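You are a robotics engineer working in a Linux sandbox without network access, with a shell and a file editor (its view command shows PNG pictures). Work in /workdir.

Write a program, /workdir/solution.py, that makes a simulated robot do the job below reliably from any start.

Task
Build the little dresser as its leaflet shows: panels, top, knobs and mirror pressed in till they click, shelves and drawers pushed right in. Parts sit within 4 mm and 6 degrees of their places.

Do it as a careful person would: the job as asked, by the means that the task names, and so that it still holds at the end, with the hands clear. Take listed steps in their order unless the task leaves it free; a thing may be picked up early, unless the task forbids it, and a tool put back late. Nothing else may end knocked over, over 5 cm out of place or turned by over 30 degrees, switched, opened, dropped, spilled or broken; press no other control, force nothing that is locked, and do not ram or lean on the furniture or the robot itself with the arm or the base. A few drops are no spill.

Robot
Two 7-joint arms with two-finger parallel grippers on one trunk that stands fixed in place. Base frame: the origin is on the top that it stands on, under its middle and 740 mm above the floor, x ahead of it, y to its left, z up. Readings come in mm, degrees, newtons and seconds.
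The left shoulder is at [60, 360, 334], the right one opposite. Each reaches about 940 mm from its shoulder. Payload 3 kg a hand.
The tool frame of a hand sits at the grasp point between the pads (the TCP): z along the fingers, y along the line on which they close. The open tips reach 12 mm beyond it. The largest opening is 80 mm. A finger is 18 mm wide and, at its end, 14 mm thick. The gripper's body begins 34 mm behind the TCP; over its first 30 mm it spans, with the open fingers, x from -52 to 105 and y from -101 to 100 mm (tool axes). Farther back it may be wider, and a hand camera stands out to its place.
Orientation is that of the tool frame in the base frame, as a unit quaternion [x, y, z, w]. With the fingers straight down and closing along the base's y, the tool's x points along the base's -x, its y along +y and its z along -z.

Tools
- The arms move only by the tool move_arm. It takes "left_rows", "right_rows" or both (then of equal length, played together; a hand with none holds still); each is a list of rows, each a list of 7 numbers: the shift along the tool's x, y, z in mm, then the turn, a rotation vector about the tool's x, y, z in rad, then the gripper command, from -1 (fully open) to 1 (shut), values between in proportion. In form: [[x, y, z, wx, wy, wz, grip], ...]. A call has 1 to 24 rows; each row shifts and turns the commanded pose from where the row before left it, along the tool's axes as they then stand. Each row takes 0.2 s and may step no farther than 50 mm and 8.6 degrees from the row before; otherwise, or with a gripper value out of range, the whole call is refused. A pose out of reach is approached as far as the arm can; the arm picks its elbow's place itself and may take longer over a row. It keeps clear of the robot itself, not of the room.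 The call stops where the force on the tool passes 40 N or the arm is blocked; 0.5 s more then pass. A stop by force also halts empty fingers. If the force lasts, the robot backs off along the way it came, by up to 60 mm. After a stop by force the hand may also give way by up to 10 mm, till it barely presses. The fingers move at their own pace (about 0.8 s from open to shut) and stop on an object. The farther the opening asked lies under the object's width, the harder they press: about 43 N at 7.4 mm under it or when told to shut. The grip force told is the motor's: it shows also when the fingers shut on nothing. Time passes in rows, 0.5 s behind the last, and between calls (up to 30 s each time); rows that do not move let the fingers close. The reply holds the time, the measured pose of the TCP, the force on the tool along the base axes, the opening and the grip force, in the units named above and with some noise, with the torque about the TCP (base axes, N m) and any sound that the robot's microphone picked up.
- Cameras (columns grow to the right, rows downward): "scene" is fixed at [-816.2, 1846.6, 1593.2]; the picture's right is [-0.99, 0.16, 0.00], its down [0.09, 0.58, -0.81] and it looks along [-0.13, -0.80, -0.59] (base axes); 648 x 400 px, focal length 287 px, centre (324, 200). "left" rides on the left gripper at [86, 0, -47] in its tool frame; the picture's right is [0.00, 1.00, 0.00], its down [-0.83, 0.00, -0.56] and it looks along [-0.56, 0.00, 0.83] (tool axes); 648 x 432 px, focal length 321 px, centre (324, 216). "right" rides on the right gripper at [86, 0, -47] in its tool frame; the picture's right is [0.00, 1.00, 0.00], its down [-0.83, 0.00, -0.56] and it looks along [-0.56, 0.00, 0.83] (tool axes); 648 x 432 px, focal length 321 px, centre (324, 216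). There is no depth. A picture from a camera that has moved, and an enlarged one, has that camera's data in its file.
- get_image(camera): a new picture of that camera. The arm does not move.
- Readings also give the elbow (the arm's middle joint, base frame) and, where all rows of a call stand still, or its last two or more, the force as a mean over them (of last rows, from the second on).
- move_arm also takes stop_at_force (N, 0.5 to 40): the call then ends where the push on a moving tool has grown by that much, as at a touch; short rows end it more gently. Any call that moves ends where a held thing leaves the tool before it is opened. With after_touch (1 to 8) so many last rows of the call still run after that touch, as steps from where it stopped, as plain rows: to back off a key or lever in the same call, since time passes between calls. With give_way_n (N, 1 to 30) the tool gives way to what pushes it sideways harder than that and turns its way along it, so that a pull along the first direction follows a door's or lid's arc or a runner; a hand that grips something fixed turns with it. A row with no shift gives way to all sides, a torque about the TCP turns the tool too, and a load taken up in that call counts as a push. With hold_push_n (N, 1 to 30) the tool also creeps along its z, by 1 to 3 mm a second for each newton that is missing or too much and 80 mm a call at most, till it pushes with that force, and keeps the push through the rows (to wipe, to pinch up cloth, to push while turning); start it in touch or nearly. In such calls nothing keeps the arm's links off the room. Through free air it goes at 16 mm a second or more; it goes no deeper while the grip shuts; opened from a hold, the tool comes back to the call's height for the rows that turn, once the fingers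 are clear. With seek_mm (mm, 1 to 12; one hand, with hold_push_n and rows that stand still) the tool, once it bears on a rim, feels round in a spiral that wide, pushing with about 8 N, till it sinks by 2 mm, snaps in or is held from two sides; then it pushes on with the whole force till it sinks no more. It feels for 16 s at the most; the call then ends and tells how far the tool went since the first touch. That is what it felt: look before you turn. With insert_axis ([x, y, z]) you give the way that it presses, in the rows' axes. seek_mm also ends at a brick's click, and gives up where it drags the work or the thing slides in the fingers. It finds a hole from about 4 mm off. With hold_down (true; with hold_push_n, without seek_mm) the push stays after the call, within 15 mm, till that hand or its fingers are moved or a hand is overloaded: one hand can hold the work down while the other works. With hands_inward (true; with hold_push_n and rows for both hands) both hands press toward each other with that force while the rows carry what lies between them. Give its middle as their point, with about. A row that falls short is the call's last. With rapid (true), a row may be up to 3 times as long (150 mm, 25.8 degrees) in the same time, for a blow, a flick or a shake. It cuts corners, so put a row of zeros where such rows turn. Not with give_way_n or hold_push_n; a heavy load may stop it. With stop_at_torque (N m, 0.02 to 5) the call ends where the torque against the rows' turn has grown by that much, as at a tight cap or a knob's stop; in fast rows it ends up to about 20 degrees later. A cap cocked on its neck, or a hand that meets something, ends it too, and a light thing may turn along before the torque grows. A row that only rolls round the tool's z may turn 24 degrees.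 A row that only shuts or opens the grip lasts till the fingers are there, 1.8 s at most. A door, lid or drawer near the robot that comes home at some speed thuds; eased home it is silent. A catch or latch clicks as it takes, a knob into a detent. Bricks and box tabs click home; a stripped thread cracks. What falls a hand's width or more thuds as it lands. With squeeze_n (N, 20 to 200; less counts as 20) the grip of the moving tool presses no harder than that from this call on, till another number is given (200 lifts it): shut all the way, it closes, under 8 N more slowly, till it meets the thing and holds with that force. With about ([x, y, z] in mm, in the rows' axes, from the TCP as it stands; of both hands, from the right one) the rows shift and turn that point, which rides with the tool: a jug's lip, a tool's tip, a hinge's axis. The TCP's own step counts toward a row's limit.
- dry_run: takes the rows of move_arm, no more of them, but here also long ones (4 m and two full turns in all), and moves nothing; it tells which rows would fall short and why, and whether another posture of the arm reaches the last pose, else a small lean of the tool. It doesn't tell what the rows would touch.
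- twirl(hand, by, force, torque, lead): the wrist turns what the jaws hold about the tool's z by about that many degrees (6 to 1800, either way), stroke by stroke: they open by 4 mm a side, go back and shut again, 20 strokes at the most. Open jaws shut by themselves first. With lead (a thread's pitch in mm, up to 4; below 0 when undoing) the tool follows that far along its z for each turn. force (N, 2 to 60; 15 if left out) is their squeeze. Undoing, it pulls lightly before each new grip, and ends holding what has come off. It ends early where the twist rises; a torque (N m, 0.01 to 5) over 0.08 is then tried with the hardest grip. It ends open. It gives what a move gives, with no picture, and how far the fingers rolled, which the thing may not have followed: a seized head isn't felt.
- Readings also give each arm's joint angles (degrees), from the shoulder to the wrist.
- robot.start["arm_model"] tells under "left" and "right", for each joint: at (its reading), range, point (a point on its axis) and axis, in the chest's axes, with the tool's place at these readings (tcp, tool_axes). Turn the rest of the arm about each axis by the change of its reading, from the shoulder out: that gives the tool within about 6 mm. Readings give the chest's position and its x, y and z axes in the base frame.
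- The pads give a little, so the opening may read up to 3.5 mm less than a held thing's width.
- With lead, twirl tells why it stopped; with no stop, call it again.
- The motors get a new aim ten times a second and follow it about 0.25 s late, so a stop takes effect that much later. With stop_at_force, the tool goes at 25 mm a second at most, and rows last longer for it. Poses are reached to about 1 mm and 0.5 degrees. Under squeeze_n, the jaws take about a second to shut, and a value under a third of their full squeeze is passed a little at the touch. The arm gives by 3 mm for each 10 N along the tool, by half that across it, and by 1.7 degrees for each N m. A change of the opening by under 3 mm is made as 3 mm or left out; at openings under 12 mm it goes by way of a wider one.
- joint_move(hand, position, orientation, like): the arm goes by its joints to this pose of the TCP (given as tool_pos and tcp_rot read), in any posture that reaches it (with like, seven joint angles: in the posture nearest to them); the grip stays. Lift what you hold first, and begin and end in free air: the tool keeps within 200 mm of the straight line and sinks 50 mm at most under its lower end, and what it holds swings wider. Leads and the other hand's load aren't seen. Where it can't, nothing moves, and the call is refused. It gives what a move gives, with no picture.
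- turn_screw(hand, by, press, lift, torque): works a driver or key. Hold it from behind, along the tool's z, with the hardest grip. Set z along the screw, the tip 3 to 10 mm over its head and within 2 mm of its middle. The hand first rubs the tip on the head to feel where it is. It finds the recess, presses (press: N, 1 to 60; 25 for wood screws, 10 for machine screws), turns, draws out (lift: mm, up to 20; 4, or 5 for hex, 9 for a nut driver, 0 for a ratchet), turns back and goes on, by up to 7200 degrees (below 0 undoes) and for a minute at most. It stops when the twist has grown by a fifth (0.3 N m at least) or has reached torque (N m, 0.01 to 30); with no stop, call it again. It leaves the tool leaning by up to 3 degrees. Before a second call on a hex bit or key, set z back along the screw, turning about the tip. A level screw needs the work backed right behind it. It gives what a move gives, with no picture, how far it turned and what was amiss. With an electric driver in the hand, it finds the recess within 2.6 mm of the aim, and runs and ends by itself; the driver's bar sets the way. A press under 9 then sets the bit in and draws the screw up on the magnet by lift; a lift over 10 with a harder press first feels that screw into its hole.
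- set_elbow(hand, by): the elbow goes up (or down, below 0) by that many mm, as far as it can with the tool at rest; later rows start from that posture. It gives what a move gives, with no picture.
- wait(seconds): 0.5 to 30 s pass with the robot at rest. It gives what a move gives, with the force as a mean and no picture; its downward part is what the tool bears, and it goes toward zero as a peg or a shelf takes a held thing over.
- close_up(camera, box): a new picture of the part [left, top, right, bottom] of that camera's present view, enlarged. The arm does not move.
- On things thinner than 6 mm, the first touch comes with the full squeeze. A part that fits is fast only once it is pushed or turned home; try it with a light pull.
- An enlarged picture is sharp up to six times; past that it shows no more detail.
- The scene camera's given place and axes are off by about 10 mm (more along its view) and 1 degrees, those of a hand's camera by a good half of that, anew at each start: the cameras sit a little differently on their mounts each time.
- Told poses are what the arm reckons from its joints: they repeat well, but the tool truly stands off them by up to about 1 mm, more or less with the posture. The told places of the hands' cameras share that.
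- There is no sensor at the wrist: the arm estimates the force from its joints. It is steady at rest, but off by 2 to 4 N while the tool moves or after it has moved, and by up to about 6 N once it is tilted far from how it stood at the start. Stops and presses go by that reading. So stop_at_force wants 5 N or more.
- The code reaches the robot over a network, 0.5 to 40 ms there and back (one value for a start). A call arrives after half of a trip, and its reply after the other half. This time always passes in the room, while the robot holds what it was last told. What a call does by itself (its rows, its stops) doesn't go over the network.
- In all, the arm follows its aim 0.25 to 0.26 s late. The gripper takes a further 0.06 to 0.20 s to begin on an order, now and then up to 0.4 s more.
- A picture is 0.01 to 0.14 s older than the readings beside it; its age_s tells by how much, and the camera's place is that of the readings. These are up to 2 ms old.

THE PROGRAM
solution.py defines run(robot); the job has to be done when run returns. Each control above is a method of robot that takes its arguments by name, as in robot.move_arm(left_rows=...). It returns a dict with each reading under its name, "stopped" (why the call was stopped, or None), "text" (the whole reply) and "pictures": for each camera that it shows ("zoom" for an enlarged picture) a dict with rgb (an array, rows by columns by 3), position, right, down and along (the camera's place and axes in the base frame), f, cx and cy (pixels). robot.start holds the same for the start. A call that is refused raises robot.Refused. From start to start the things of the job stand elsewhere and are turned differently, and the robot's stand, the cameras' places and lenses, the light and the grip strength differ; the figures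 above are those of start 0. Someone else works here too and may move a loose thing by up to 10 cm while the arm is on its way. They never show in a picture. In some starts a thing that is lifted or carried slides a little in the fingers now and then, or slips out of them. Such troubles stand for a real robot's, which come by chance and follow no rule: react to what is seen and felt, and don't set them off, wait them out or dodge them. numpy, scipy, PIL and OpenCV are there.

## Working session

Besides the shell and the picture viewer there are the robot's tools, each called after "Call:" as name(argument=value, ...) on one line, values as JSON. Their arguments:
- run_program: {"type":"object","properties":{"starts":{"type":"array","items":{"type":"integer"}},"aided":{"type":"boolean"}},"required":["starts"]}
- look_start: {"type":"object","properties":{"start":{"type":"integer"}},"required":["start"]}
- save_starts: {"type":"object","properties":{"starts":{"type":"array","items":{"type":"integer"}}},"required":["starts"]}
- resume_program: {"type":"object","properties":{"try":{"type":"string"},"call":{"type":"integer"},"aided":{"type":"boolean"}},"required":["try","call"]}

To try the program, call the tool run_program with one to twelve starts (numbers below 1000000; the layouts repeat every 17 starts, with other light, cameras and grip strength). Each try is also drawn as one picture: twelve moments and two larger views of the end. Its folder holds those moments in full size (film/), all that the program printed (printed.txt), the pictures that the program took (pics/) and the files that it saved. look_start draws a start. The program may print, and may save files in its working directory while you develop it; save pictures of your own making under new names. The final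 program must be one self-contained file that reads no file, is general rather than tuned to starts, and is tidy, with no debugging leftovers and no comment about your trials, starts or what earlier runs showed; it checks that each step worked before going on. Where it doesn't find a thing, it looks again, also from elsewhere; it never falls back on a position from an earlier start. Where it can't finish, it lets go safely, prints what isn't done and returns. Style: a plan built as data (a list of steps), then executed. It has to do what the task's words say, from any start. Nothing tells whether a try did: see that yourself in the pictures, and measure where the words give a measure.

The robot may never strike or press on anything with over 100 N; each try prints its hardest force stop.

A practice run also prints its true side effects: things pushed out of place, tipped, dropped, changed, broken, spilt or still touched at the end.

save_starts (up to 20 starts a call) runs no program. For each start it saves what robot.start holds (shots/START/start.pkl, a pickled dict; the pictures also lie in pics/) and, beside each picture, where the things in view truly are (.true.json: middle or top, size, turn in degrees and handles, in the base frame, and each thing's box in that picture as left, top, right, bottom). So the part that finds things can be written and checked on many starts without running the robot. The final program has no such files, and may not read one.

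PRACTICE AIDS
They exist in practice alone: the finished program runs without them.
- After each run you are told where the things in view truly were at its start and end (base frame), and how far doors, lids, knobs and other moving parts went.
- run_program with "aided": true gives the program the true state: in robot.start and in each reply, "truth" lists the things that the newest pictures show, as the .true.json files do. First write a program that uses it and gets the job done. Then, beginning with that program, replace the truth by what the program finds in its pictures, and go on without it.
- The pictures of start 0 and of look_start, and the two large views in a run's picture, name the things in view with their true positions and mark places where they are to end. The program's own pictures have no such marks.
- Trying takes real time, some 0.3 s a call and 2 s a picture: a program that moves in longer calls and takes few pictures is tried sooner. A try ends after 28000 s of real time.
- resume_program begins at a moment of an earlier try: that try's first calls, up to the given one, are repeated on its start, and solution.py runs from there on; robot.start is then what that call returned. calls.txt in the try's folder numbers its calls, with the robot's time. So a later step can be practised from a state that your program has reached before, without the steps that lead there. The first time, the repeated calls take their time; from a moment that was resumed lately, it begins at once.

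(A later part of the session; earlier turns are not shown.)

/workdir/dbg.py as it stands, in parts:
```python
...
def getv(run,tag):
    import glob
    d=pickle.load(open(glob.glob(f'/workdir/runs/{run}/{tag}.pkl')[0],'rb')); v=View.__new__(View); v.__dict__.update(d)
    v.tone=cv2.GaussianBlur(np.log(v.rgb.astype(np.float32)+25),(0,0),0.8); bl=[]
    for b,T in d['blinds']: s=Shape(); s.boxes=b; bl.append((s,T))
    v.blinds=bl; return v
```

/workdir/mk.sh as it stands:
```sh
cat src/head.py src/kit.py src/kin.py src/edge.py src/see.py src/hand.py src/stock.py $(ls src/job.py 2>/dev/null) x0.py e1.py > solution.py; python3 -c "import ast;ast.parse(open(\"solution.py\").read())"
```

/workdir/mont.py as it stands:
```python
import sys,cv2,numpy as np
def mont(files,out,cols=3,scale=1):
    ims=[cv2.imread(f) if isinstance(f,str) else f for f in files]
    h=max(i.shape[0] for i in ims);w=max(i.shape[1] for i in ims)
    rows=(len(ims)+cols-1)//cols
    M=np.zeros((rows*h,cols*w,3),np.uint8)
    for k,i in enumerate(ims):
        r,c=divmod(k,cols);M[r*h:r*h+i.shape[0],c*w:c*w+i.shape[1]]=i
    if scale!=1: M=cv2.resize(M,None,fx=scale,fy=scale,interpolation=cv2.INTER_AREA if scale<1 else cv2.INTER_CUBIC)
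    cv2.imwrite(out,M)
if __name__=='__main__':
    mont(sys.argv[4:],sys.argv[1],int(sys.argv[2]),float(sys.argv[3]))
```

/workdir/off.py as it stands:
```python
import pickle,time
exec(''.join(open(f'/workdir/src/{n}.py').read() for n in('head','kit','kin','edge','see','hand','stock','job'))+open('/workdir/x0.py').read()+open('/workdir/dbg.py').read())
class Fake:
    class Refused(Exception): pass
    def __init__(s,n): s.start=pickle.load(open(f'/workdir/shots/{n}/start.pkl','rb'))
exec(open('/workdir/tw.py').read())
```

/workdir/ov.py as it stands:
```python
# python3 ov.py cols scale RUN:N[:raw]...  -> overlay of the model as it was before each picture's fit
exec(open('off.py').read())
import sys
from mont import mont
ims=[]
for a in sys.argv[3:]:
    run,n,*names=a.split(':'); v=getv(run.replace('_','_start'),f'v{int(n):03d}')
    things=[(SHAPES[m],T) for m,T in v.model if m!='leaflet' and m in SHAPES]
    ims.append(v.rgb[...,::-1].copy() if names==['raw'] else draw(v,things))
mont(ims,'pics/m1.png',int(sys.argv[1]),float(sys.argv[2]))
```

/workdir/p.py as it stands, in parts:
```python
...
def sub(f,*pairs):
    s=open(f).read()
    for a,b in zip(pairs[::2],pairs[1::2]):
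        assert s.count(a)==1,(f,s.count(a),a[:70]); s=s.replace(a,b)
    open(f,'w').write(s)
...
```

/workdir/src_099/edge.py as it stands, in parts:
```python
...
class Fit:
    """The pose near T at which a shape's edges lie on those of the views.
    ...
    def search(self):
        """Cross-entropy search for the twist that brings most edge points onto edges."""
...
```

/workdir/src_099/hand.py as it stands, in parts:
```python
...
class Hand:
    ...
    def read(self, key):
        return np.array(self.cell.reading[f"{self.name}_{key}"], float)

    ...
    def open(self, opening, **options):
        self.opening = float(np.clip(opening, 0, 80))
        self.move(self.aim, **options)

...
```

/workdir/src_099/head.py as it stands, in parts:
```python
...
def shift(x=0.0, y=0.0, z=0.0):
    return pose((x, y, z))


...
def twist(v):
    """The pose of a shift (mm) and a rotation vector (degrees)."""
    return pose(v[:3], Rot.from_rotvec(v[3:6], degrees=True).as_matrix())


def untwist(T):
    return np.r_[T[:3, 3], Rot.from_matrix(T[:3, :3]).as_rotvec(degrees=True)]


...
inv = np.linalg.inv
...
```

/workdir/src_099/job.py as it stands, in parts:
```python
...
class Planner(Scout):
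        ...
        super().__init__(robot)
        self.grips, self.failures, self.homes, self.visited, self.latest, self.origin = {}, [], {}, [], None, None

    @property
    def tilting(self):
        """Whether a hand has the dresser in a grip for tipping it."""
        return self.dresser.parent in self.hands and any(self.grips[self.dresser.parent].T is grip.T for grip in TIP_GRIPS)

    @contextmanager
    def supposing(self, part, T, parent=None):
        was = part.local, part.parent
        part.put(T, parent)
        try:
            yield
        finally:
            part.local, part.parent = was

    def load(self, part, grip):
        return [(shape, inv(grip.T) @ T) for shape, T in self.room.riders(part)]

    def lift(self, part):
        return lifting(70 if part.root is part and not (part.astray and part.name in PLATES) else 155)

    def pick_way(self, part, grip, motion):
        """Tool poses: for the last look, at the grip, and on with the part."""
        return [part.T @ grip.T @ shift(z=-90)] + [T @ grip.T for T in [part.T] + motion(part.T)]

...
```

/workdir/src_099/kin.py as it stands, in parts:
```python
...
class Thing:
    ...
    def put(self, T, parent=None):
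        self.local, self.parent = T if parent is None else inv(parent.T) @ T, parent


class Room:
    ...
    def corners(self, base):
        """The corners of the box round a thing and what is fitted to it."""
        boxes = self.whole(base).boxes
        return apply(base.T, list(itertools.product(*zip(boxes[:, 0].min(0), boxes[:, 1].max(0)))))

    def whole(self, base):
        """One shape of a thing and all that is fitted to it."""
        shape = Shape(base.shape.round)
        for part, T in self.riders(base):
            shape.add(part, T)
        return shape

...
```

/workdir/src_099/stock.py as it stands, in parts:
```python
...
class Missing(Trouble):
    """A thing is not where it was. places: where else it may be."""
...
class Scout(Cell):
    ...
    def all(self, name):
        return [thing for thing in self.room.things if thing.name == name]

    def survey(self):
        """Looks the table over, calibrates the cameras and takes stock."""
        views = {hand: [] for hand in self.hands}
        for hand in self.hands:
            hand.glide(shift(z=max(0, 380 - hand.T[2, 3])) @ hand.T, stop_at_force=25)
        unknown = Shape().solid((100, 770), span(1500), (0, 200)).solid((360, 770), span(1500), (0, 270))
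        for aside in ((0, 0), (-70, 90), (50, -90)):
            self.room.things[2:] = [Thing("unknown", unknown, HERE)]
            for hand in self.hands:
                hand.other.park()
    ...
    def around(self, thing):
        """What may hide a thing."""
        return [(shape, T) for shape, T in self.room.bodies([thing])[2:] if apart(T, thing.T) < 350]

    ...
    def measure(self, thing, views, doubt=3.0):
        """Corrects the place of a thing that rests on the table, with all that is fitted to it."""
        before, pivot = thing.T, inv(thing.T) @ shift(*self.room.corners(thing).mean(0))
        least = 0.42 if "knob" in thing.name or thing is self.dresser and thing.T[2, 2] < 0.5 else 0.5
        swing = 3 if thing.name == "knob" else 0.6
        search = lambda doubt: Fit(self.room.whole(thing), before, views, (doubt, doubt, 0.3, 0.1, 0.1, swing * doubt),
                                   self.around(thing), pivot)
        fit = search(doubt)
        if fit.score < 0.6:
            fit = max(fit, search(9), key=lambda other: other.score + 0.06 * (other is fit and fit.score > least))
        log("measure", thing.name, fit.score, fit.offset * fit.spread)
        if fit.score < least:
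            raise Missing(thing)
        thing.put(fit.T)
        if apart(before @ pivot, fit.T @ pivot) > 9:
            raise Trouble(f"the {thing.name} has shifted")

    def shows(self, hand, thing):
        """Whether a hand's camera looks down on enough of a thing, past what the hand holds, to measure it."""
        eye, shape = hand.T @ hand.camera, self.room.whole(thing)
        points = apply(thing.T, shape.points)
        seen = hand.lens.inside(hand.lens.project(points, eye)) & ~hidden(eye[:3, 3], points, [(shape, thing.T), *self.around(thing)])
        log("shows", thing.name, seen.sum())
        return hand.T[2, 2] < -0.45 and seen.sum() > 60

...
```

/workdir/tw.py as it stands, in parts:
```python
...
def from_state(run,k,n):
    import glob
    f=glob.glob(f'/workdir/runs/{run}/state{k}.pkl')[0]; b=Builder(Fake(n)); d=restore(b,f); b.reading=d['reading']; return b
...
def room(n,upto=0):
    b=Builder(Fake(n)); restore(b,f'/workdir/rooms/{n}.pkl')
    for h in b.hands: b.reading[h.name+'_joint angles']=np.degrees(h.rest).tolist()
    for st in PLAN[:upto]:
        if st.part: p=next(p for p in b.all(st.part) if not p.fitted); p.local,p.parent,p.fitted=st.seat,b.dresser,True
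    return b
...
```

```bash
cd /workdir && cat src/kit.py | sed -n 1,147p; cat src/edge.py
```

```text
# ---------------------------------------------------------------- the parts
# Each part goes into its seat along its own -z. The dresser's frame is the plinth's: y to the back, z up.

class Shape:
    """A part as boxes (for hiding and for clearance) and as points on its visible edges.

    A round part is turned about its z; its edges are those seen from the side of its x."""

    def __init__(self, round=False):
        self.round = round
        self.boxes, self.points, self.tangents = np.empty((0, 2, 3)), np.empty((0, 3)), np.empty((0, 3))

    @property
    def middle(self):
        return (self.boxes[:, 0].min(0) + self.boxes[:, 1].max(0)) / 2

    @property
    def half(self):
        return self.boxes[:, 1].max(0) - self.middle

    def solid(self, x, y, z):
        self.boxes = np.vstack([self.boxes, [np.sort([x, y, z]).T]])
        return self

    def line(self, a, b, trim=0.5):
        a, b = np.array(a, float), np.array(b, float)
        length = np.linalg.norm(b - a)
        n = int(np.clip(1.6 * np.sqrt(length), 2, 30))
        along = np.linspace(trim, length - trim, n + 2)[1:-1, None]
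        self.points = np.vstack([self.points, a + along * unit(b - a)])
        self.tangents = np.vstack([self.tangents, np.tile(unit(b - a), (n, 1))])
        return self

    def lines(self, x, y, z, trim=0.5):
        """Parallel edges: one of x, y, z is a tuple (their span), the others are numbers or lists of numbers."""
        choices = [[v] if isinstance(v, tuple) else [(c, c) for c in np.atleast_1d(v)] for v in (x, y, z)]
        for spans in itertools.product(*choices):
            self.line(*np.transpose(spans), trim)
        return self

    def frame(self, x, y, z, trim=0.5):
        """The sides of rectangles: two of x, y, z are tuples."""
        for k in [k for k, v in enumerate((x, y, z)) if isinstance(v, tuple)]:
            self.lines(*[list(v) if i == k else v for i, v in enumerate((x, y, z))], trim)
        return self

    def ring(self, centre, u, v, n=24):
        a = np.linspace(0, 2 * np.pi, n, endpoint=False)[:, None]
        self.points = np.vstack([self.points, centre + np.cos(a) * u + np.sin(a) * v])
        self.tangents = np.vstack([self.tangents, unit(np.cos(a) * v - np.sin(a) * u)])
        return self

    def add(self, other, T):
        """Joins another shape, placed at T with its axes parallel to these."""
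        self.boxes = np.vstack([self.boxes, np.sort(apply(T, other.boxes), 1)])
        if other.round == self.round:
            self.points = np.vstack([self.points, apply(T, other.points)])
            self.tangents = np.vstack([self.tangents, other.tangents @ T[:3, :3].T])
        return self

    def skin(self, spacing):
        """Points on the faces of the boxes."""
        out = []
        for lo, hi in self.boxes:
            grid = np.array(list(itertools.product(*[np.linspace(a, b, 1 + int(np.ceil((b - a) / spacing))) for a, b in zip(lo, hi)])))
            out.append(grid[(np.isclose(grid, lo) | np.isclose(grid, hi)).any(1)])
        return np.vstack(out)


def span(half):
    return -half, half


def panel(half, foot, head):
    s = Shape().solid(span(half), span(2.5), (0, 122)).solid(span(foot), span(2.5), (-9, 0)).solid(span(head), span(2.5), (122, 128))
    s.lines([-half, half], [-2.5, 2.5], (0, 122)).lines([-half, half], span(2.5), [0, 122])
    s.lines((-half, -head), [-2.5, 2.5], 122).lines((head, half), [-2.5, 2.5], 122).lines([-head, head], span(2.5), 122)
    return s.lines([-head, head], [-2.5, 2.5], (122, 127.5)).frame(span(head - 1.2), span(1.3), 130, 0.2)


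def side_panel():
    s = panel(44, 35, 16)
    for low, high, edge in ((4, 7, 7), (35.5, 38.5, 35.5), (43.3, 46.3, 46.3), (77.5, 80.5, 77.5), (85.3, 88.3, 88.3)):
        s.solid(span(44), span(6.5), (low, high)).lines(span(44), [-6.5, 6.5], edge)
        s.lines([-44, 44], (2.5, 6.5), edge).lines([-44, 44], (-6.5, -2.5), edge)
    return s


def drawer():
    s = Shape().solid(span(61), (0, 37), (-5, 0)).solid(span(51.5), (0, 3), (-88.9, -5)).solid(span(51.5), (0, 33), (-88.9, -85.5))
    s.solid((48.5, 51.5), (0, 33), (-88.9, -5)).solid((-51.5, -48.5), (0, 33), (-88.9, -5))
    s.frame(span(61), (0, 37), [-5, 0], 2).lines([-61, 61], 37, (-5, 0)).lines([-51.5, 51.5], 0, (-85.5, -5))
    s.lines([-51.5, -48.5, 48.5, 51.5], 33, (-85.5, -5)).lines(span(48.5), 33, [-85.5, -88.9]).frame(span(48.5), 3, (-85.5, -5))
    return s.ring((0, 18.5, 0), (3.3, 0, 0), (0, 3.3, 0), 16)


def top():
    s = Shape().solid(span(68), span(54), (0, 12)).solid(span(23), (14, 34), (12, 28))
    for sign in (-1, 1):
        s.solid((65 * sign, 68 * sign), span(54), (12, 22)).solid(span(68), (51 * sign, 54 * sign), (12, 22))
    s.frame(span(68), span(54), [0, 22], 6).frame(span(65), span(51), [12, 22], 4).lines([-23, 23], [14, 34], (12, 28))
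    return s.frame(span(23), (14, 34), [12, 28]).frame(span(15.3), (21.2, 26.8), 28)


def mirror():
    s = Shape().solid(span(15), span(2.4), (-12, 0)).lines([-15, 15], [-2.4, 2.4], (-10, 0)).frame(span(15), span(2.4), -10.7)
    s.solid(span(19.3), span(2.8), (0.3, 12)).lines([-19.3, 19.3], [-2.8, 2.8], (0.3, 12)).frame(span(19.3), span(2.8), 0.3)
    for a in np.radians([12, 28, 45, 62, 78]):
        s.solid(span(39.5 * np.cos(a)), span(3), (47.5 - 39.5 * np.sin(a), 47.5 + 39.5 * np.sin(a)))
    for sign, (y, radius) in itertools.product((-1, 1), ((3, 36), (2, 39.6))):
        s.ring((0, sign * y, 47.5), (radius, 0, 0), (0, 0, radius), 40)
    return s


def knob():
    s = Shape(round=True).solid(span(2.6), span(2.6), (-7.7, 0)).solid(span(5.3), span(5.3), (0, 13.5))
    s.solid(span(7.2), span(3), (0.3, 12)).solid(span(3), span(7.2), (0.3, 12))
    for radius, z, n in ((7.5, 0, 24), (6.45, 13.5, 24), (1.9, -8, 12)):
        s.ring((0, 0, z), (radius, 0, 0), (0, radius, 0), n)
    for _ in range(3):
        s.lines(0, [-7.9, 7.9], (1, 11.5), 0).lines(0, [-2.9, 2.9], (-5, 0), 0)
    return s


def leaflet():
    """A board that leans back along y, on a stand."""
    s = Shape()
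    for k in range(28):
        s.solid(span(210), (5.57 * k - 100, 97 - 1.4 * k), (9.5 * k, 9.5 * k + 9.5))
    return s


PLINTH = Shape().solid(span(68), span(54), (0, 18)).frame(span(68), span(54), [0, 18], 6).frame(span(45.3), (41.2, 46.8), 18)
PLINTH.frame((56.2, 61.8), (-38.3, 32.3), 18).frame((-61.8, -56.2), (-38.3, 32.3), 18)
BACK, SIDE, TOP, DRAWER, MIRROR, LEAFLET = panel(61.5, 45, 20), side_panel(), top(), drawer(), mirror(), leaflet()
SHELF = Shape().solid(span(56), span(2), (0, 88)).frame(span(56), [-2, 2], (0, 88), 3)
SHELF.lines([-56, 56], span(2), [3, 85]).lines([-53, 53], span(2), 88)
KNOB = knob()
LEAFLET_FACE = Shape().solid(span(1), span(1), span(1)).lines(span(210), -97, 5.5).lines(span(210), 55.4, 265.5)
LEAFLET_FACE.line((-210, -97, 5.5), (-210, 55.4, 265.5)).line((210, -97, 5.5), (210, 55.4, 265.5))
FINGER = Shape().solid(span(9.6), (-0.3, 15), (-12, 12.5)).solid(span(11.5), (-0.3, 27), (-40, -9))
COLUMN = Shape().solid(span(50), span(62), (0, 400)).solid((-140, 62), span(50), (0, 400))
GRIPPER = Shape().solid((-53, 30), span(101), (-100, -34)).solid((30, 110), span(15), (-80, -42)).solid(span(50), span(50), (-300, -100))
PANEL_BLOCK = Shape().solid(span(66), span(118), (0, 19)).frame(span(66), span(118), [0, 19], 6)
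KNOB_BLOCK = Shape().solid(span(20), span(72), (0, 17)).frame(span(20), span(72), [0, 17], 5)


# ---------------------------------------------------------------- measuring a part by its edges

def hidden(eye, points, things):
    """Which points lie behind a box of things, a list of (shape, pose), as seen from eye."""
    out = np.zeros(len(points), bool)
    for shape, T in things:
        e = apply(inv(T), eye)
        d = (apply(inv(T), points) - e)[:, None] + 1e-9
        t0, t1 = (shape.boxes[:, 0] + 0.12 - e) / d, (shape.boxes[:, 1] - 0.12 - e) / d
        near, far = np.minimum(t0, t1).max(2), np.maximum(t0, t1).min(2)
        out |= ((near < far) & (near < 1) & (far > 0)).any(1)
    return out


def told_pose(picture):
    return pose(picture["position"], Rot.from_matrix(np.array([picture[k] for k in ("right", "down", "along")]).T).as_matrix())


class View:
    """One picture. told is its camera's pose by the arm's readings, and mount the true pose in that frame."""

    def __init__(self, picture, told, mount=np.eye(4), blinds=(), tint=None):
        self.told, self.T = told, told @ mount
        self.f, self.centre = picture["f"], np.array([picture["cx"], picture["cy"]]) - 0.5
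        self.rgb, self.blinds, self.tint = np.asarray(picture["rgb"]), list(blinds), tint
        self.size = np.array(self.rgb.shape[1::-1])
        self.tone = cv2.GaussianBlur(np.log(self.rgb.astype(np.float32) + 25), (0, 0), 0.8)

    def remount(self, mount):
        self.T = self.told @ mount

    def project(self, points, T=None):
        p = apply(inv(self.T if T is None else T), points)
        return self.centre + self.f * p[..., :2] / np.maximum(p[..., 2:], 1)

    def meets(self, pixels, z):
        """The points at height z that pixels show."""
        rays = (pixels - self.centre) / self.f @ self.T[:3, :2].T + self.T[:3, 2]
        return self.T[:3, 3] + rays * (z - self.T[2, 3]) / rays[..., 2:]

    def inside(self, pixels, border=3):
        return ((pixels > border) & (pixels < self.size - 1 - np.array(border))).all(-1)

    def edges(self, pixels, normals, reach):
        """Edge strength (0 to 1) at the peaks across each point, in half pixels, and the peaks' offsets."""
        steps = np.arange(-2 * reach - 3, 2 * reach + 4) / 2
        across = pixels[:, None] + steps[:, None] * normals[:, None]
        tangent = (normals[:, ::-1] * (1, -1))[:, None]
        tone = sum(cv2.remap(self.tone, (across + s * tangent).astype(np.float32), None, cv2.INTER_LINEAR,
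                             borderMode=cv2.BORDER_REPLICATE) for s in (-3, -1.5, 0, 1.5, 3)) / 5
        g = np.linalg.norm(tone[:, 4:] - tone[:, :-4], axis=2)
        before, here, after = g[:, :-2], g[:, 1:-1], g[:, 2:]
        strength = np.where((here > before) & (here >= after), here ** 2 / (here ** 2 + 0.07 ** 2), 0)
        return strength, steps[3:-3] + np.clip(0.25 * (before - after) / np.minimum(before - 2 * here + after, -1e-9), -0.25, 0.25)


def outline(shape, T, view, others, pivot=np.eye(4)):
    """The edge points of a shape that a view shows: indices, pixels, normals, and pixels per unit of twist."""
    eye = view.T[:3, 3]
    facing = turn("z", np.degrees(np.arctan2(*apply(inv(T), eye)[1::-1]))) if shape.round else HERE
    points = apply(facing, shape.points)
    world = apply(T, points)
    pixels = view.project(world)
    along = view.project(world + 0.1 * shape.tangents @ (T @ facing)[:3, :3].T) - pixels
    seen = np.flatnonzero(view.inside(pixels) & (np.linalg.norm(along, axis=1) > 0.02 * view.f / np.linalg.norm(world - eye, axis=1)))
    seen = seen[~hidden(eye, world[seen], [(shape, T @ facing), *others, *view.blinds])]
    normals = unit(along[seen])[:, ::-1] * (-1, 1)
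    moved = [view.project(apply(T @ pivot @ twist(0.01 * e) @ inv(pivot), points[seen])) - pixels[seen] for e in np.eye(6)]
    return seen, pixels[seen], normals, 100 * (np.array(moved) * normals).sum(2).T


class Fit:
    """The pose near T at which a shape's edges lie on those of the views.

    spread gives the doubt about T along and about the axes of pivot, a frame on the shape (mm, degrees; 0 is certain).
    score is the share of the visible edges that were found, weight the same but less where those are few,
    and proof how many were found beyond what chance gives."""

    def __init__(self, shape, T, views, spread, others=(), pivot=np.eye(4)):
        self.shape, self.T, self.views, self.others, self.pivot = shape, T, views, list(others), pivot
        self.spread = np.array(spread, float)
        self.score, self.weight, self.proof, self.matches = 0.0, 0.0, 0.0, []
        self.offset = np.zeros(6)
        if self.search():
            for width in (2.5, 1.5, 1.0, 0.7):
                self.refine(width)

    def advance(self, step):
        self.offset = self.offset + step
        self.T = self.T @ self.pivot @ twist(step * self.spread) @ inv(self.pivot)

    def search(self):
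        """Cross-entropy search for the twist that brings most edge points onto edges."""
        lines = [(view, *outline(self.shape, self.T, view, self.others, self.pivot)[1:]) for view in self.views]
        lines = [line for line in lines if len(line[1])]
        if sum(len(line[1]) for line in lines) < 12:
            return False
        J = np.vstack([line[3] for line in lines]) * self.spread
        reach = int(np.clip(2.5 * np.percentile(np.linalg.norm(J, axis=1), 90), 4, 90))
        peaks = np.vstack([view.edges(pixels, normals, reach)[0] for view, pixels, normals, _ in lines]).astype(np.float32)
        rng = np.random.default_rng(0)
        tries, step = rng.normal(size=(3000, 6)), 0.5
        for _ in range(7):
            blur = max(0.7, 0.12 * step * reach)
            field = np.max([np.roll(peaks, k, 1) * np.exp(-k * k / 8 / blur ** 2) for k in range(-int(4 * blur), int(4 * blur) + 1)], 0)
            column = np.clip(np.rint(2 * (tries @ J.T + reach)).astype(int), 0, 4 * reach)
            gain = field[np.arange(len(J)), column].mean(1) - 0.004 * (tries ** 2 * (self.spread > 0)).sum(1)
            best = tries[np.argsort(-gain)[:25]]
            tries = np.vstack([best, np.repeat(best, 30, 0) + step * rng.normal(size=(750, 6)) * rng.uniform(0, 1, (750, 6))])
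            step *= 0.6
        self.advance(best[0])
        return True

    def refine(self, width):
        """A robust least squares step to the nearest edges."""
        self.matches, rows = [], []
        for view in self.views:
            seen, pixels, normals, J = outline(self.shape, self.T, view, self.others, self.pivot)
            if len(seen):
                strength, at = view.edges(pixels, normals, 5)
                merit = strength * np.exp(-0.5 * (at / (1.5 * width)) ** 2)
                k = np.arange(len(seen)), merit.argmax(1)
                self.matches.append((view, self.shape.points[seen], pixels + at[k][:, None] * normals, normals, merit[k]))
                rows.append(np.c_[J * self.spread, at[k], merit[k]])
        if not rows:
            return
        rows = np.vstack(rows)
        J, gap, merit, step = rows[:, :6], rows[:, 6], rows[:, 7], np.zeros(6)
        for _ in range(4):
            w = 0.5 * merit / (1 + ((gap - J @ step) / width) ** 2)
            H = J.T @ (J * w[:, None]) + np.eye(6)
            step = np.linalg.solve(H, J.T @ (w * gap) - self.offset)
        self.advance(step)
        self.score, self.weight, self.proof = merit.mean(), merit.sum() / (len(merit) + 15), (merit - 0.45).sum()


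def calibrate(fits, T):
    """From fits of one part that rests on the table at about T: the true pose of the camera in its told frame, and of the part."""
    matches = [m for fit in fits for m in fit.matches]
    moved = lambda x: shift(*T[:3, 3]) @ twist(x) @ shift(*-T[:3, 3]) @ T

    def misfit(x):
        gaps = [((view.project(apply(moved(x[6:12]), points), view.told @ twist(x[:6]) @ twist(wobble)) - pixels) * normals).sum(1) * merit
                for wobble, (view, points, pixels, normals, merit) in zip(x[12:].reshape(-1, 6), matches)]
        gaps = np.concatenate(gaps)
        return np.r_[gaps / (1 + gaps ** 2) ** 0.25, x / prior]

    prior = np.r_[[10] * 3, [1] * 3, 50, 50, 0.3, 0.05, 0.05, 20, np.tile([0.3] * 3 + [0.05] * 3, len(matches))]
    x = least_squares(misfit, np.zeros(len(prior)), x_scale=prior).x
    return twist(x[:6]), moved(x[6:12])
```

```bash
cd /workdir && cat tw.py | head -60; sed -n 120,150p runs/100_start191/log.txt | cut -c1-170; grep -h "measure panel block" runs/09[4589]_*/log.txt runs/100_*/log.txt | awk '{print $4}' | sort -n | uniq -c | head -40
```

```text
# room from truth (development only)
def truth_world(c,truth):
    W={}; cnt={}
    def add(n,s,T,par=None):
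        W[n]=Thing(n,s,T,W.get(par)); c.room.things.append(W[n])
    g=lambda s:[t for t in truth if t['name']==s]
    P=lambda t,a=0:shift(*t['centre'][:2])@turn('z',t['yaw']+a)
    add('plinth',PLINTH,P(g('dresser plinth')[0])); add('top',TOP,P(g('dresser top')[0]))
    b=g('back panel')[0]; add('block',PANEL_BLOCK,P(b)@shift(y=-102.5))
    add('back',BACK,shift(0,102.5,19),'block'); add('side0',SIDE,shift(0,61.5,19),'block'); add('side1',SIDE,shift(0,20.5,19),'block')
    add('mirror',MIRROR,shift(0,-102.5,19),'block'); add('shelf0',SHELF,shift(0,-20.5,5),'block'); add('shelf1',SHELF,shift(0,-61.5,5),'block')
    for k,t in enumerate(g('little drawer')): add(f'drawer{k}',DRAWER,P(t)@turn('x',90)@shift(z=44.35))
    add('kb',KNOB_BLOCK,P(g('knob block')[0]))
    for k,t in enumerate(g('drawer knob')): add(f'knob{k}',KNOB,P(t)@(shift(z=17) if t['tilt']<30 else shift(z=8)@turn('x',90)@shift(z=-3.6)))
    for k,t in enumerate(truth):
        if 'leaflet' in t['name']: add(f'leaflet{k}',LEAFLET,P(t))
        elif any(s in t['name'] for s in('tray','divider','cup','ball','column')):
            sz=t['size']
            if 'tray' in t['name']: add(f'c{k}',Shape().solid(span(85),span(60),(0,30)),P(t))
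            else: add(f'c{k}',Shape().solid(span(sz[0]/2),span(sz[1]/2),(0,t['foot_top_z'][1])),P(t))
    return W
class FakeD:
    class Refused(Exception): pass
    def __init__(s,n):
        from vd import data
        s.d=data(n); s.start=s.d['start']
def dview(d,tag,mount=np.eye(4),tint=None):
    p=d['pics'][tag]; l=p['last']; h=p['hand']; T=pose(l[h+'_tool_pos'],Rot.from_quat(l[h+'_tcp_rot']).as_matrix())
    told=told_pose(p); cam=inv(pose(d['start'][h+'_tool_pos'],Rot.from_quat(d['start'][h+'_tcp_rot']).as_matrix()))@told_pose(d['start']['pictures'][h]); told[:3,3]=T[:3,3]-told[:3,:3]@inv(cam)[:3,3]
    v=View(p,told,mount,[(FINGER,T@turn('z',a)@shift(y=l[h+'_grip_width']/2)) for a in(0,180)],tint); v.tool=T; v.width=l[h+'_grip_width']; return v
def survey_views(d,M={'l':np.eye(4),'r':np.eye(4)}):
    out=[]
    for s,tags in(('l',('lS0','lS1','lS2')),('r',('rS0','rS1'))):
        vs=[dview(d,t,M[s]) for t in tags if t in d['pics']]; t=table_tint(vs)
        for v in vs: v.tint=t
        out+=vs
    return out
def from_state(run,k,n):
    import glob
    f=glob.glob(f'/workdir/runs/{run}/state{k}.pkl')[0]; b=Builder(Fake(n)); d=restore(b,f); b.reading=d['reading']; return b
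def plan_pic(b,f='pics/m1.png',extra=(),lim=((-150,800),(-700,1000)),res=1.5):
    W,H=int((lim[1][1]-lim[1][0])/res),int((lim[0][1]-lim[0][0])/res); im=np.full((H,W,3),235,np.uint8)
    px=lambda p:np.c_[(lim[1][1]-p[:,1])/res,(lim[0][1]-p[:,0])/res].astype(np.int32)
    for z,col in((2,(190,190,190)),(9,(150,150,150))):
        for i,j in np.argwhere(b.room.clutter[:,:,z]<=0): cv2.circle(im,tuple(map(int,px(np.array([[Room.CORNER[0]+5*i,Room.CORNER[1]+5*j]]))[0])),2,col,-1)
    for s,T,col in [(t.shape,t.T,(0,0,200) if t.root is b.dresser else (120,60,0)) for t in b.room.things]+[(s,T,(0,160,0)) for s,T in extra]:
        for box in s.boxes: cv2.polylines(im,[cv2.convexHull(px(apply(T,list(itertools.product(*box.T)))))],True,col,1)
    for h in b.hands:
        for r in (100,400,650): cv2.circle(im,tuple(map(int,px(h.arm.points[:1])[0])),int(r/res),(0,200,200),1)
    if f: cv2.imwrite(f,im)
    return im
def room(n,upto=0):
    b=Builder(Fake(n)); restore(b,f'/workdir/rooms/{n}.pkl')
    for h in b.hands: b.reading[h.name+'_joint angles']=np.degrees(h.rest).tolist()
    for st in PLAN[:upto]:
        if st.part: p=next(p for p in b.all(st.part) if not p.fitted); p.local,p.parent,p.fitted=st.seat,b.dresser,True
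    return b
def vroom(n):
    b=Builder(Fake(n)); restore(b,f'/workdir/rooms/v{n}.pkl')
    for h in b.hands: b.reading[h.name+'_joint angles']=np.degrees(h.rest).tolist()
adjust side 0.80 [2.0 0.1 0.0 0.0 0.0 0.1]
done 2 True clock 485.30 cpu 78.20
== 3 press the right side in
carry side left 8.82 [0.0 0.0 116.0 -0.0 -150.0 -0.0] False
  pic 49
measure panel block 0.41 [-2.2 -14.3 -0.1 -0.1 0.0 1.7]
TROUBLE the panel block is not where it was
  pic 50
  pic 51
  pic 52
  pic 53
again panel block [507.2 641.3 0.0] 4 0.51 135.04 [497.3 669.0 -0.6 -0.0 -0.2 -5.6]
carry side left 9.10 [0.0 0.0 116.0 -0.0 -150.0 -0.0] False
  pic 54
measure panel block 0.48 [-0.0 0.1 -0.1 -0.0 0.0 -0.1]
TROUBLE the panel block is not where it was
  pic 55
  pic 56
  pic 57
  pic 58
again panel block [507.8 641.8 0.0] 4 0.50 110.38 [497.3 668.8 -0.6 -0.1 -0.2 -5.7]
carry side left 9.06 [0.0 0.0 116.0 -0.0 -150.0 -0.0] False
  pic 59
measure panel block 0.48 [0.1 0.3 -0.2 -0.1 0.0 -0.1]
TROUBLE the panel block is not where it was
  pic 60
  pic 61
  pic 62
  pic 63
again panel block [507.5 643.3 0.0] 4 0.50 104.45 [497.3 669.1 -0.8 0.0 -0.4 -5.6]
  pic 64
      1 0.41
      2 0.46
      1 0.47
      3 0.48
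      1 0.60
      1 0.61
      1 0.65
      1 0.66
      2 0.67
      3 0.68
      4 0.70
      4 0.71
      5 0.72
      2 0.73
     13 0.74
     14 0.75
      8 0.76
     11 0.77
     26 0.78
     23 0.79
     30 0.80
     22 0.81
     35 0.82
     21 0.83
     25 0.84
     15 0.85
      7 0.86
      7 0.87
      1 0.88
      2 0.89
      1 0.90
```

```bash
cd /workdir && grep -n "def getv" -A8 x0.py dbg.py tw.py | head -20; cat > t191.py <<'EOF'
exec(open('off.py').read())
b=from_state('100_start191',3,4)
blk=b.all('panel block')[0]
print(untwist(blk.T))
for name,T in (('v049',blk.T),('v054',twist(np.array([497.3,669.0,-0.6,0,-0.2,-5.6])))):
    v=getv('100_start191',name); blk.put(T)
    pivot=inv(blk.T)@shift(*b.room.corners(blk).mean(0))
    f=lambda d:Fit(b.room.whole(blk),blk.T,[v],(d,d,.3,.1,.1,.6*d),b.around(blk),pivot)
    print(name,'all',f(3).score,f(9).score)
    for p in [p for p in b.room.things if p.parent is blk]:
        with b.supposing(p,shift(z=-500)):
            t=time.time(); g=f(9); print('  without',p.name,round(f(3).score,2),round(g.score,2),(g.offset*g.spread).round(1),round(time.time()-t,2))
EOF
timeout 200 python3 t191.py; python3 ov.py 2 0.7 100_191:49 100_191:54
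```

```text
dbg.py:59:def getv(run,tag):
dbg.py-60-    import glob
dbg.py-61-    d=pickle.load(open(glob.glob(f'/workdir/runs/{run}/{tag}.pkl')[0],'rb')); v=View.__new__(View); v.__dict__.update(d)
dbg.py-62-    v.tone=cv2.GaussianBlur(np.log(v.rgb.astype(np.float32)+25),(0,0),0.8); bl=[]
dbg.py-63-    for b,T in d['blinds']: s=Shape(); s.boxes=b; bl.append((s,T))
dbg.py-64-    v.blinds=bl; return v
[499.05 683.6    0.21   0.02  -0.05  -7.37]
v049 all 0.19629195331922927 0.41384665893556977
  without side 0.29 0.73 [ -2.1 -14.3  -0.2  -0.    0.    1.6] 0.07
  without shelf 0.22 0.42 [ 2.  26.9  0.4 -0.1  0.   1.6] 0.1
  without shelf 0.16 0.4 [ -2.1 -14.3  -0.1  -0.1   0.    1.7] 0.1
  without mirror 0.2 0.41 [ -2.2 -14.3  -0.1  -0.1   0.    1.7] 0.1
v054 all 0.46757967327389954 0.46793623037779025
  without side 0.67 0.67 [-0.2 -0.   0.1 -0.   0.  -0.1] 0.07
  without shelf 0.36 0.36 [-0.5  0.1  0.1 -0.  -0.  -0.1] 0.09
  without shelf 0.45 0.45 [-0.2 -0.   0.2 -0.1  0.  -0. ] 0.1
  without mirror 0.45 0.45 [-0.2  0.   0.1 -0.   0.  -0. ] 0.1
```

View /workdir/pics/m1.png

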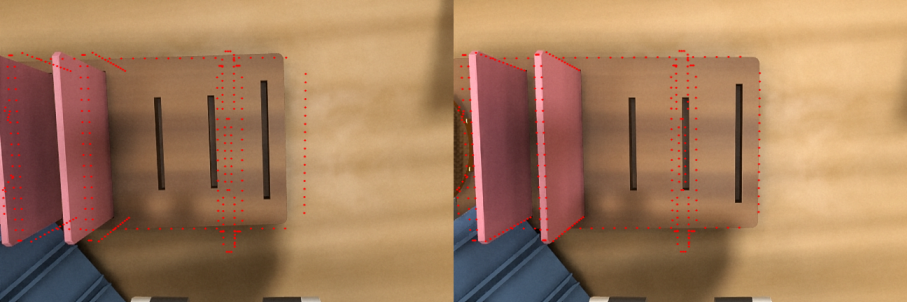

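```bash
cd /workdir && cat > e2.py <<'EOF'
from p import *
sub('src/job.py','''    @contextmanager
    def supposing(self, part, T, parent=None):
        was = part.local, part.parent
        part.put(T, parent)
        try:
            yield
        finally:
            part.local, part.parent = was

''','')
sub('src/stock.py','''    def survey(self):
''','''    @contextmanager
    def supposing(self, part, T, parent=None):
        was = part.local, part.parent
        part.put(T, parent)
        try:
            yield
        finally:
            part.local, part.parent = was

    def survey(self):
''','''            raise Missing(thing)
        thing.put(fit.T)
''','''            raise Missing(self.absentee(thing, search) or thing)
        thing.put(fit.T)
''','''    def shows(self, hand, thing):
''','''    def absentee(self, block, search):
        """The part that has left the panel block, if a search finds that block well enough without it."""
        for part in [part for part in self.room.things if part.parent is block and block.name == "panel block"]:
            with self.supposing(part, shift(z=-500)):
                fit = search(9)
            if fit.score > 0.62:
                block.put(fit.T)
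                return part

    def shows(self, hand, thing):
''')
EOF
python3 e2.py && python3 rs2.py 100_start191:3:3:4 && sh mk.sh && cat cfg.json
```

```text
100_start191 485.3 [['328', '485.3', 's'], ['329', '485.3', 's']]
{"resume": [{"clock": 485.3, "state": "/workdir/runs/100_start191/state3.pkl", "step": 3, "last": 4}]}
```

```bash
cd /workdir && sed -n 325,332p runs/100_start191/calls.txt | cut -c1-150
```

```text
325 482.6 s move_arm
326 483.3 s move_arm
327 484.0 s move_arm
328 485.3 s move_arm
329 485.3 s close_up
330 488.9 s joint_move
331 491.2 s joint_move
332 493.6 s joint_move
```

Call:
resume_program(try="100_start191", call=329)

```text
start 191: the program ran to its end; ended at 1256 s after 475 calls; force stops 0; side effects: none; picture: runs/101_start191/film.png
truly, at the start (base frame, mm): dresser plinth middle [341.0, 462.0, 9.0], turned 151.0 degrees; slide-in shelf middle [497.0, 671.0, 49.0], turned -8.0 degrees; slide-in shelf middle [492.0, 630.0, 49.0], turned -8.0 degrees; little drawer middle [236.0, 303.0, 19.0], turned 180.0 degrees; little drawer middle [444.0, 301.0, 19.0], turned 179.0 degrees; little drawer middle [284.0, 149.0, 19.0], turned -179.0 degrees; back panel middle [514.0, 793.0, 80.0], turned -8.0 degrees; side panel middle [508.0, 752.0, 80.0], turned -98.0 degrees; side panel middle [503.0, 712.0, 80.0], turned -98.0 degrees; dresser top middle [182.0, 661.0, 14.0], turned -104.0 degrees; drawer knob middle [512.0, 86.0, 8.0], turned 35.0 degrees; round mirror middle [486.0, 590.0, 57.0], turned -8.0 degrees; bearing ball middle [10.0, 870.0, 16.0], turned 90.0 degrees; brush cup middle [80.0, 907.0, 23.0], turned -90.0 degrees; brush cup middle [155.0, 907.0, 23.0], turned -90.0 degrees; dresser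 leaflet middle [627.0, 328.0, 133.0], turned -88.0 degrees
truly, at the end (base frame, mm): dresser plinth middle [441.0, 439.0, 9.0], turned 90.0 degrees; slide-in shelf middle [495.0, 649.0, 49.0], turned -6.0 degrees; slide-in shelf middle [490.0, 607.0, 49.0], turned -6.0 degrees; little drawer middle [236.0, 303.0, 19.0], turned 180.0 degrees; little drawer middle [444.0, 301.0, 19.0], turned 179.0 degrees; little drawer middle [284.0, 149.0, 19.0], turned -179.0 degrees; back panel middle [397.0, 439.0, 79.0], turned 90.0 degrees; side panel middle [444.0, 498.0, 79.0], turned -90.0 degrees; side panel middle [443.0, 380.0, 79.0], turned 90.0 degrees; dresser top middle [441.0, 439.0, 154.0], turned 90.0 degrees; drawer knob middle [384.0, 176.0, 20.0], turned -90.0 degrees; drawer knob middle [451.0, 125.0, 8.0], turned -118.0 degrees; drawer knob middle [512.0, 86.0, 8.0], turned 35.0 degrees; round mirror middle [692.0, 541.0, 35.0], turned -7.0 degrees; dresser leaflet middle [612.0, 308.0, 133.0], turned -84.0 degrees; panel block middle [497.0, 669.0, 10.0], turned -96.0 degrees
press the right side in: the side is not where it was
press the right side in: no grip gets the side to its place
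press the right side in: no grip gets the side to its place
press the right side in: no grip gets the side to its place
press the right side in: no grip gets the side to its place
press the right side in: the panel block is not where it was
press the right side in: the side has slid in the fingers
press the right side in: the side is not where it was
press the top on: the left hand did not get where it should
press the top on: the top is not where it was
```

```bash
cd /workdir && cut -c1-200 runs/101_start191/log.txt | head -150
```

```text
== 3 press the right side in
carry side left 8.96 [0.0 0.0 116.0 -0.0 -150.0 -0.0] False
  pic 1
measure panel block 0.42 [-2.1 -14.3 -0.1 -0.1 0.0 1.6]
TROUBLE the side is not where it was
  pic 2
  pic 3
  pic 4
  pic 5
again side [614.4 587.5 0.0] 4 0.72 202.08 [549.5 564.2 55.9 -111.7 20.9 -74.5]
TROUBLE no grip gets the side to its place
TROUBLE no grip gets the side to its place
TROUBLE no grip gets the side to its place
TROUBLE no grip gets the side to its place
shove side False [534.4 582.0 70.9 -119.9 -134.3 -0.0] [49.7 5.7 0.0]
  STOP 567.80 stopped in row 7 (left hand): the force on the tool changed by as much as was asked; the commanded pose now lies on the row's line 10 [-24.7 25.4 0.4 127.6 -0.1 27.5 -107.8] [555.9 584.2
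  pic 6
  pic 7
  pic 8
  pic 9
again side [612.2 587.7 0.0] 4 0.74 203.10 [549.5 564.5 55.4 -111.6 21.0 -74.5]
  pic 10
measure panel block 0.62 [-0.4 -0.4 -0.1 -0.1 -0.0 -0.4]
shove side False [534.3 582.4 70.5 120.0 134.2 0.0] [49.7 5.6 0.0]
  STOP 628.40 stopped in row 7 (left hand): the force on the tool changed by as much as was asked; the commanded pose now lies on the row's line 10 [-26.8 23.1 1.5 132.0 -1.3 25.1 -107.9] [534.0 582.4
  pic 11
  pic 12
  pic 13
  pic 14
again side [612.7 587.8 0.0] 4 0.72 193.30 [549.6 564.4 54.8 -111.5 21.1 -74.3]
  pic 15
measure panel block 0.61 [0.3 0.0 -0.1 -0.1 -0.0 0.0]
shove side False [536.4 582.6 70.0 120.0 134.1 0.0] [49.7 5.5 0.0]
  STOP 692.40 stopped in row 6 (left hand): the force on the tool changed by as much as was asked; the commanded pose now lies on the row's line 10 [-27.6 23.4 2.3 131.6 -2.1 25.3 -107.3] [536.1 583.2
  pic 16
  pic 17
  pic 18
  pic 19
again side [612.6 587.8 0.0] 4 0.72 192.00 [549.6 564.4 55.0 19.9 105.1 52.1]
  pic 20
measure panel block 0.62 [-0.1 -0.2 -0.1 -0.0 -0.0 0.0]
shove side False [534.4 582.3 70.1 120.1 134.1 0.0] [49.7 5.5 0.0]
  STOP 758.20 stopped in row 6 (left hand): the force on the tool changed by as much as was asked; the commanded pose now lies on the row's line 10 [-22.1 23.2 -2.8 131.8 2.6 25.2 -110.8] [534.6 583.4
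  pic 21
  pic 22
  pic 23
  pic 24
again side [612.3 588.3 0.0] 4 0.73 197.85 [549.6 564.2 55.0 19.8 105.1 52.1]
  pic 25
measure panel block 0.62 [-0.3 -0.0 -0.0 -0.0 -0.0 0.0]
shove side False [534.5 582.2 70.1 120.0 134.2 0.0] [49.7 5.6 0.0]
  pic 26
  pic 27
  pic 28
  pic 29
again side [620.4 595.0 0.0] 4 0.71 185.64 [562.1 565.4 48.2 23.2 106.5 63.5]
  pic 30
measure panel block 0.47 [0.8 0.1 0.0 -0.0 0.0 0.5]
TROUBLE the panel block is not where it was
  pic 31
  pic 32
  pic 33
  pic 34
again panel block [496.7 666.2 0.0] 4 0.57 144.06 [497.6 668.9 -0.3 -0.2 -0.3 -5.8]
carry side left 10.40 [0.0 11.0 132.0 63.4 63.4 -72.9] [393.8 762.6 32.3 60.4 -82.2 -49.4]
  pic 35
measure side 0.89 [-0.6 0.2 0.1 0.0 -0.0 0.1]
grip side left 31.10 [0.2 0.7 0.1 -0.2 0.1 0.2]
  pic 36
  pic 37
in hand side 0.86 [4.4 0.3 -2.3 -0.1 -21.1 0.3]
TROUBLE the side has slid in the fingers
  pic 38
in hand side 0.87 [-0.0 0.1 0.0 -0.0 0.0 0.1]
carry side left 5.14 [-0.3 7.6 135.5 78.8 79.1 -63.0] [392.9 759.6 5.6 59.2 -59.9 -75.2]
  pic 39
in hand side 0.87 [-0.1 -0.0 0.2 0.2 0.3 -0.1]
set down [0.1 -0.3 0.4 -0.0 0.0 0.1]
TROUBLE the side is not where it was
  pic 40
  pic 41
  pic 42
  pic 43
again side [335.3 758.9 0.0] 4 0.70 192.10 [394.7 759.6 6.7 68.8 -68.9 -69.8]
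carry plinth left 17.09 [-0.0 44.0 134.0 173.9 0.0 46.6] [440.0 440.0 0.0 0.0 0.0 90.0]
  pic 44
measure plinth 0.66 [-1.0 -1.3 0.0 0.0 0.1 -1.2]
grip plinth left 4.80 [0.3 0.4 0.2 0.2 0.3 -0.3]
  pic 45
in hand plinth 0.79 [-0.3 0.3 -0.4 0.4 0.0 0.3]
set down [-1.2 -0.4 0.3 -0.0 0.2 -0.2]
  pic 46
measure plinth 0.68 [-1.1 0.4 -0.2 0.0 -0.0 -0.6]
carry side left 7.96 [0.0 6.8 132.7 69.3 -69.3 69.3] False
  pic 47
measure side 0.77 [-0.3 0.4 -0.0 -0.0 -0.0 -0.1]
grip side left 31.10 [-0.0 0.3 0.5 -0.1 0.0 -0.0]
shows plinth 98
  pic 48
in hand side 0.86 [-0.5 0.2 -0.3 0.0 -0.2 -0.1]
  pic 49
measure plinth 0.67 [1.9 2.6 0.2 -0.0 -0.1 0.6]
aside 0.76 [1.3 0.6 1.4 -0.1 -0.6 0.3]
entered 3.33 [-2.1 0.9 0.2]
in 3.33 []
  pic 50
measure plinth 0.62 [-1.0 -3.2 0.1 -0.0 -0.1 -0.3]
adjust side 0.71 [0.4 0.2 -1.9 -0.4 0.1 0.1]
  STOP 1109.00 stopped in row 8 (left hand): the force on the tool changed by as much as was asked; the commanded pose now lies on the row's line 8 [-103.3 -67.8 86.3 147.6 74.8 73.6 20.6] [444.7 499.
  press 8.54 4.10
  press 8.44 6.70
  press 8.34 8.90
pushed 2.34 ['heard: snap']
  pic 51
adjust side 0.73 [-0.6 0.3 0.0 0.2 0.0 -0.1]
done 3 True clock 1113.70 cpu 324.06
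== 4 press the top on
carry top left 10.93 [0.0 24.0 28.0 119.3 -119.3 15.7] [300.0 760.0 0.0 0.0 0.0 0.0]
  pic 52
measure top 0.88 [-0.3 0.8 0.2 -0.0 0.0 0.0]
grip top left 45.90 [-0.1 0.5 0.1 -0.1 0.2 -0.2]
  pic 53
in hand top 0.87 [0.2 0.4 -0.0 0.3 0.1 0.2]
set down [0.1 0.1 0.5 -0.3 0.1 -0.2]
  pic 54
measure top 0.91 [0.1 -0.3 0.6 -0.0 -0.0 -0.2]
carry top left 6.56 [0.0 24.0 28.0 -119.3 -119.3 -15.7] False
  pic 55
measure top 0.86 [0.2 0.1 -0.3 0.0 0.0 0.0]
grip top left 45.90 [-0.9 -0.5 0.0 0.2 -0.1 -0.1]
  STOP 1170.00 stopped in row 2 (left hand): the held thing left the tool; the commanded pose is now the measured one None [36.2 -69.0 -100.1 140.0 -99.8 66.6 -90.8] [299.9 783.0 97.6 -119.4 -119.0 -1
TROUBLE the left hand did not get where it should
LOST top 35.10 ['heard: snap']
TROUBLE the top is not where it was
  pic 56
  pic 57
  pic 58
  pic 59
again top [300.3 764.1 0.0] 4 0.84 450.49 [300.3 765.1 0.0 -0.2 -0.1 -0.2]
carry top left 6.85 [0.0 24.0 28.0 -110.4 -110.4 -29.6] False
  pic 60
measure top 0.86 [0.1 0.1 0.2 0.0 0.0 0.0]
grip top left 45.90 [-0.0 0.6 -0.1 -0.3 -0.3 -0.1]
shows plinth 186
  pic 61
measure plinth 0.73 [0.4 0.9 -0.0 -0.0 0.0 0.1]
  pic 62
in hand top 0.89 [-0.1 0.4 0.0 0.2 -0.1 0.2]
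  pic 63
in hand top 0.84 [-0.0 0.2 0.0 0.1 0.1 0.3]
```

View /workdir/runs/101_start191/film.png

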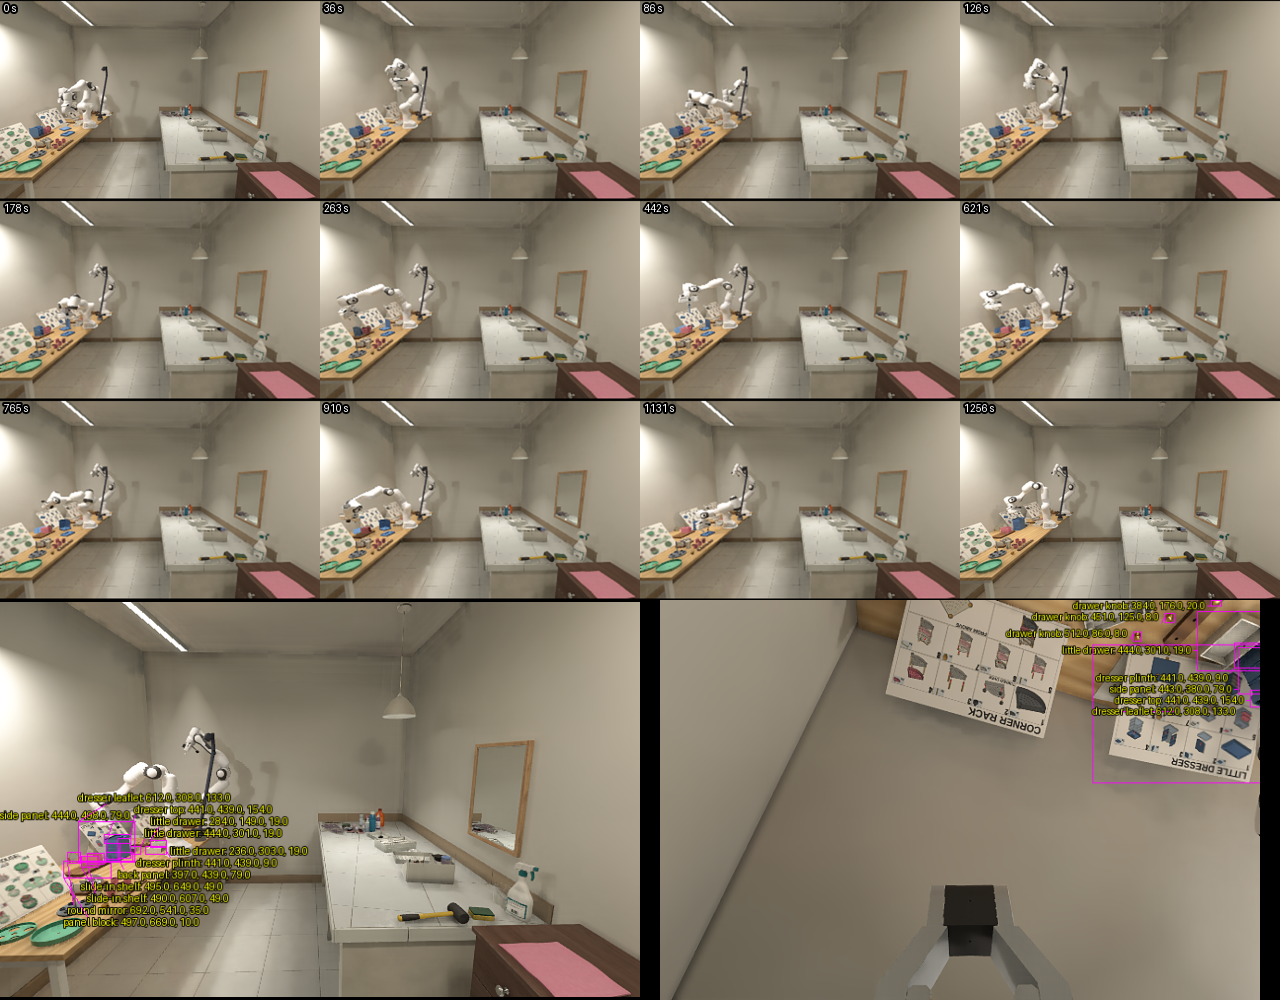

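```bash
cd /workdir && python3 ov.py 3 0.66 101_191:3:raw 101_191:10:raw 101_191:25:raw 101_191:26:raw 101_191:27:raw 101_191:30:raw
```

```text
(no output)
```

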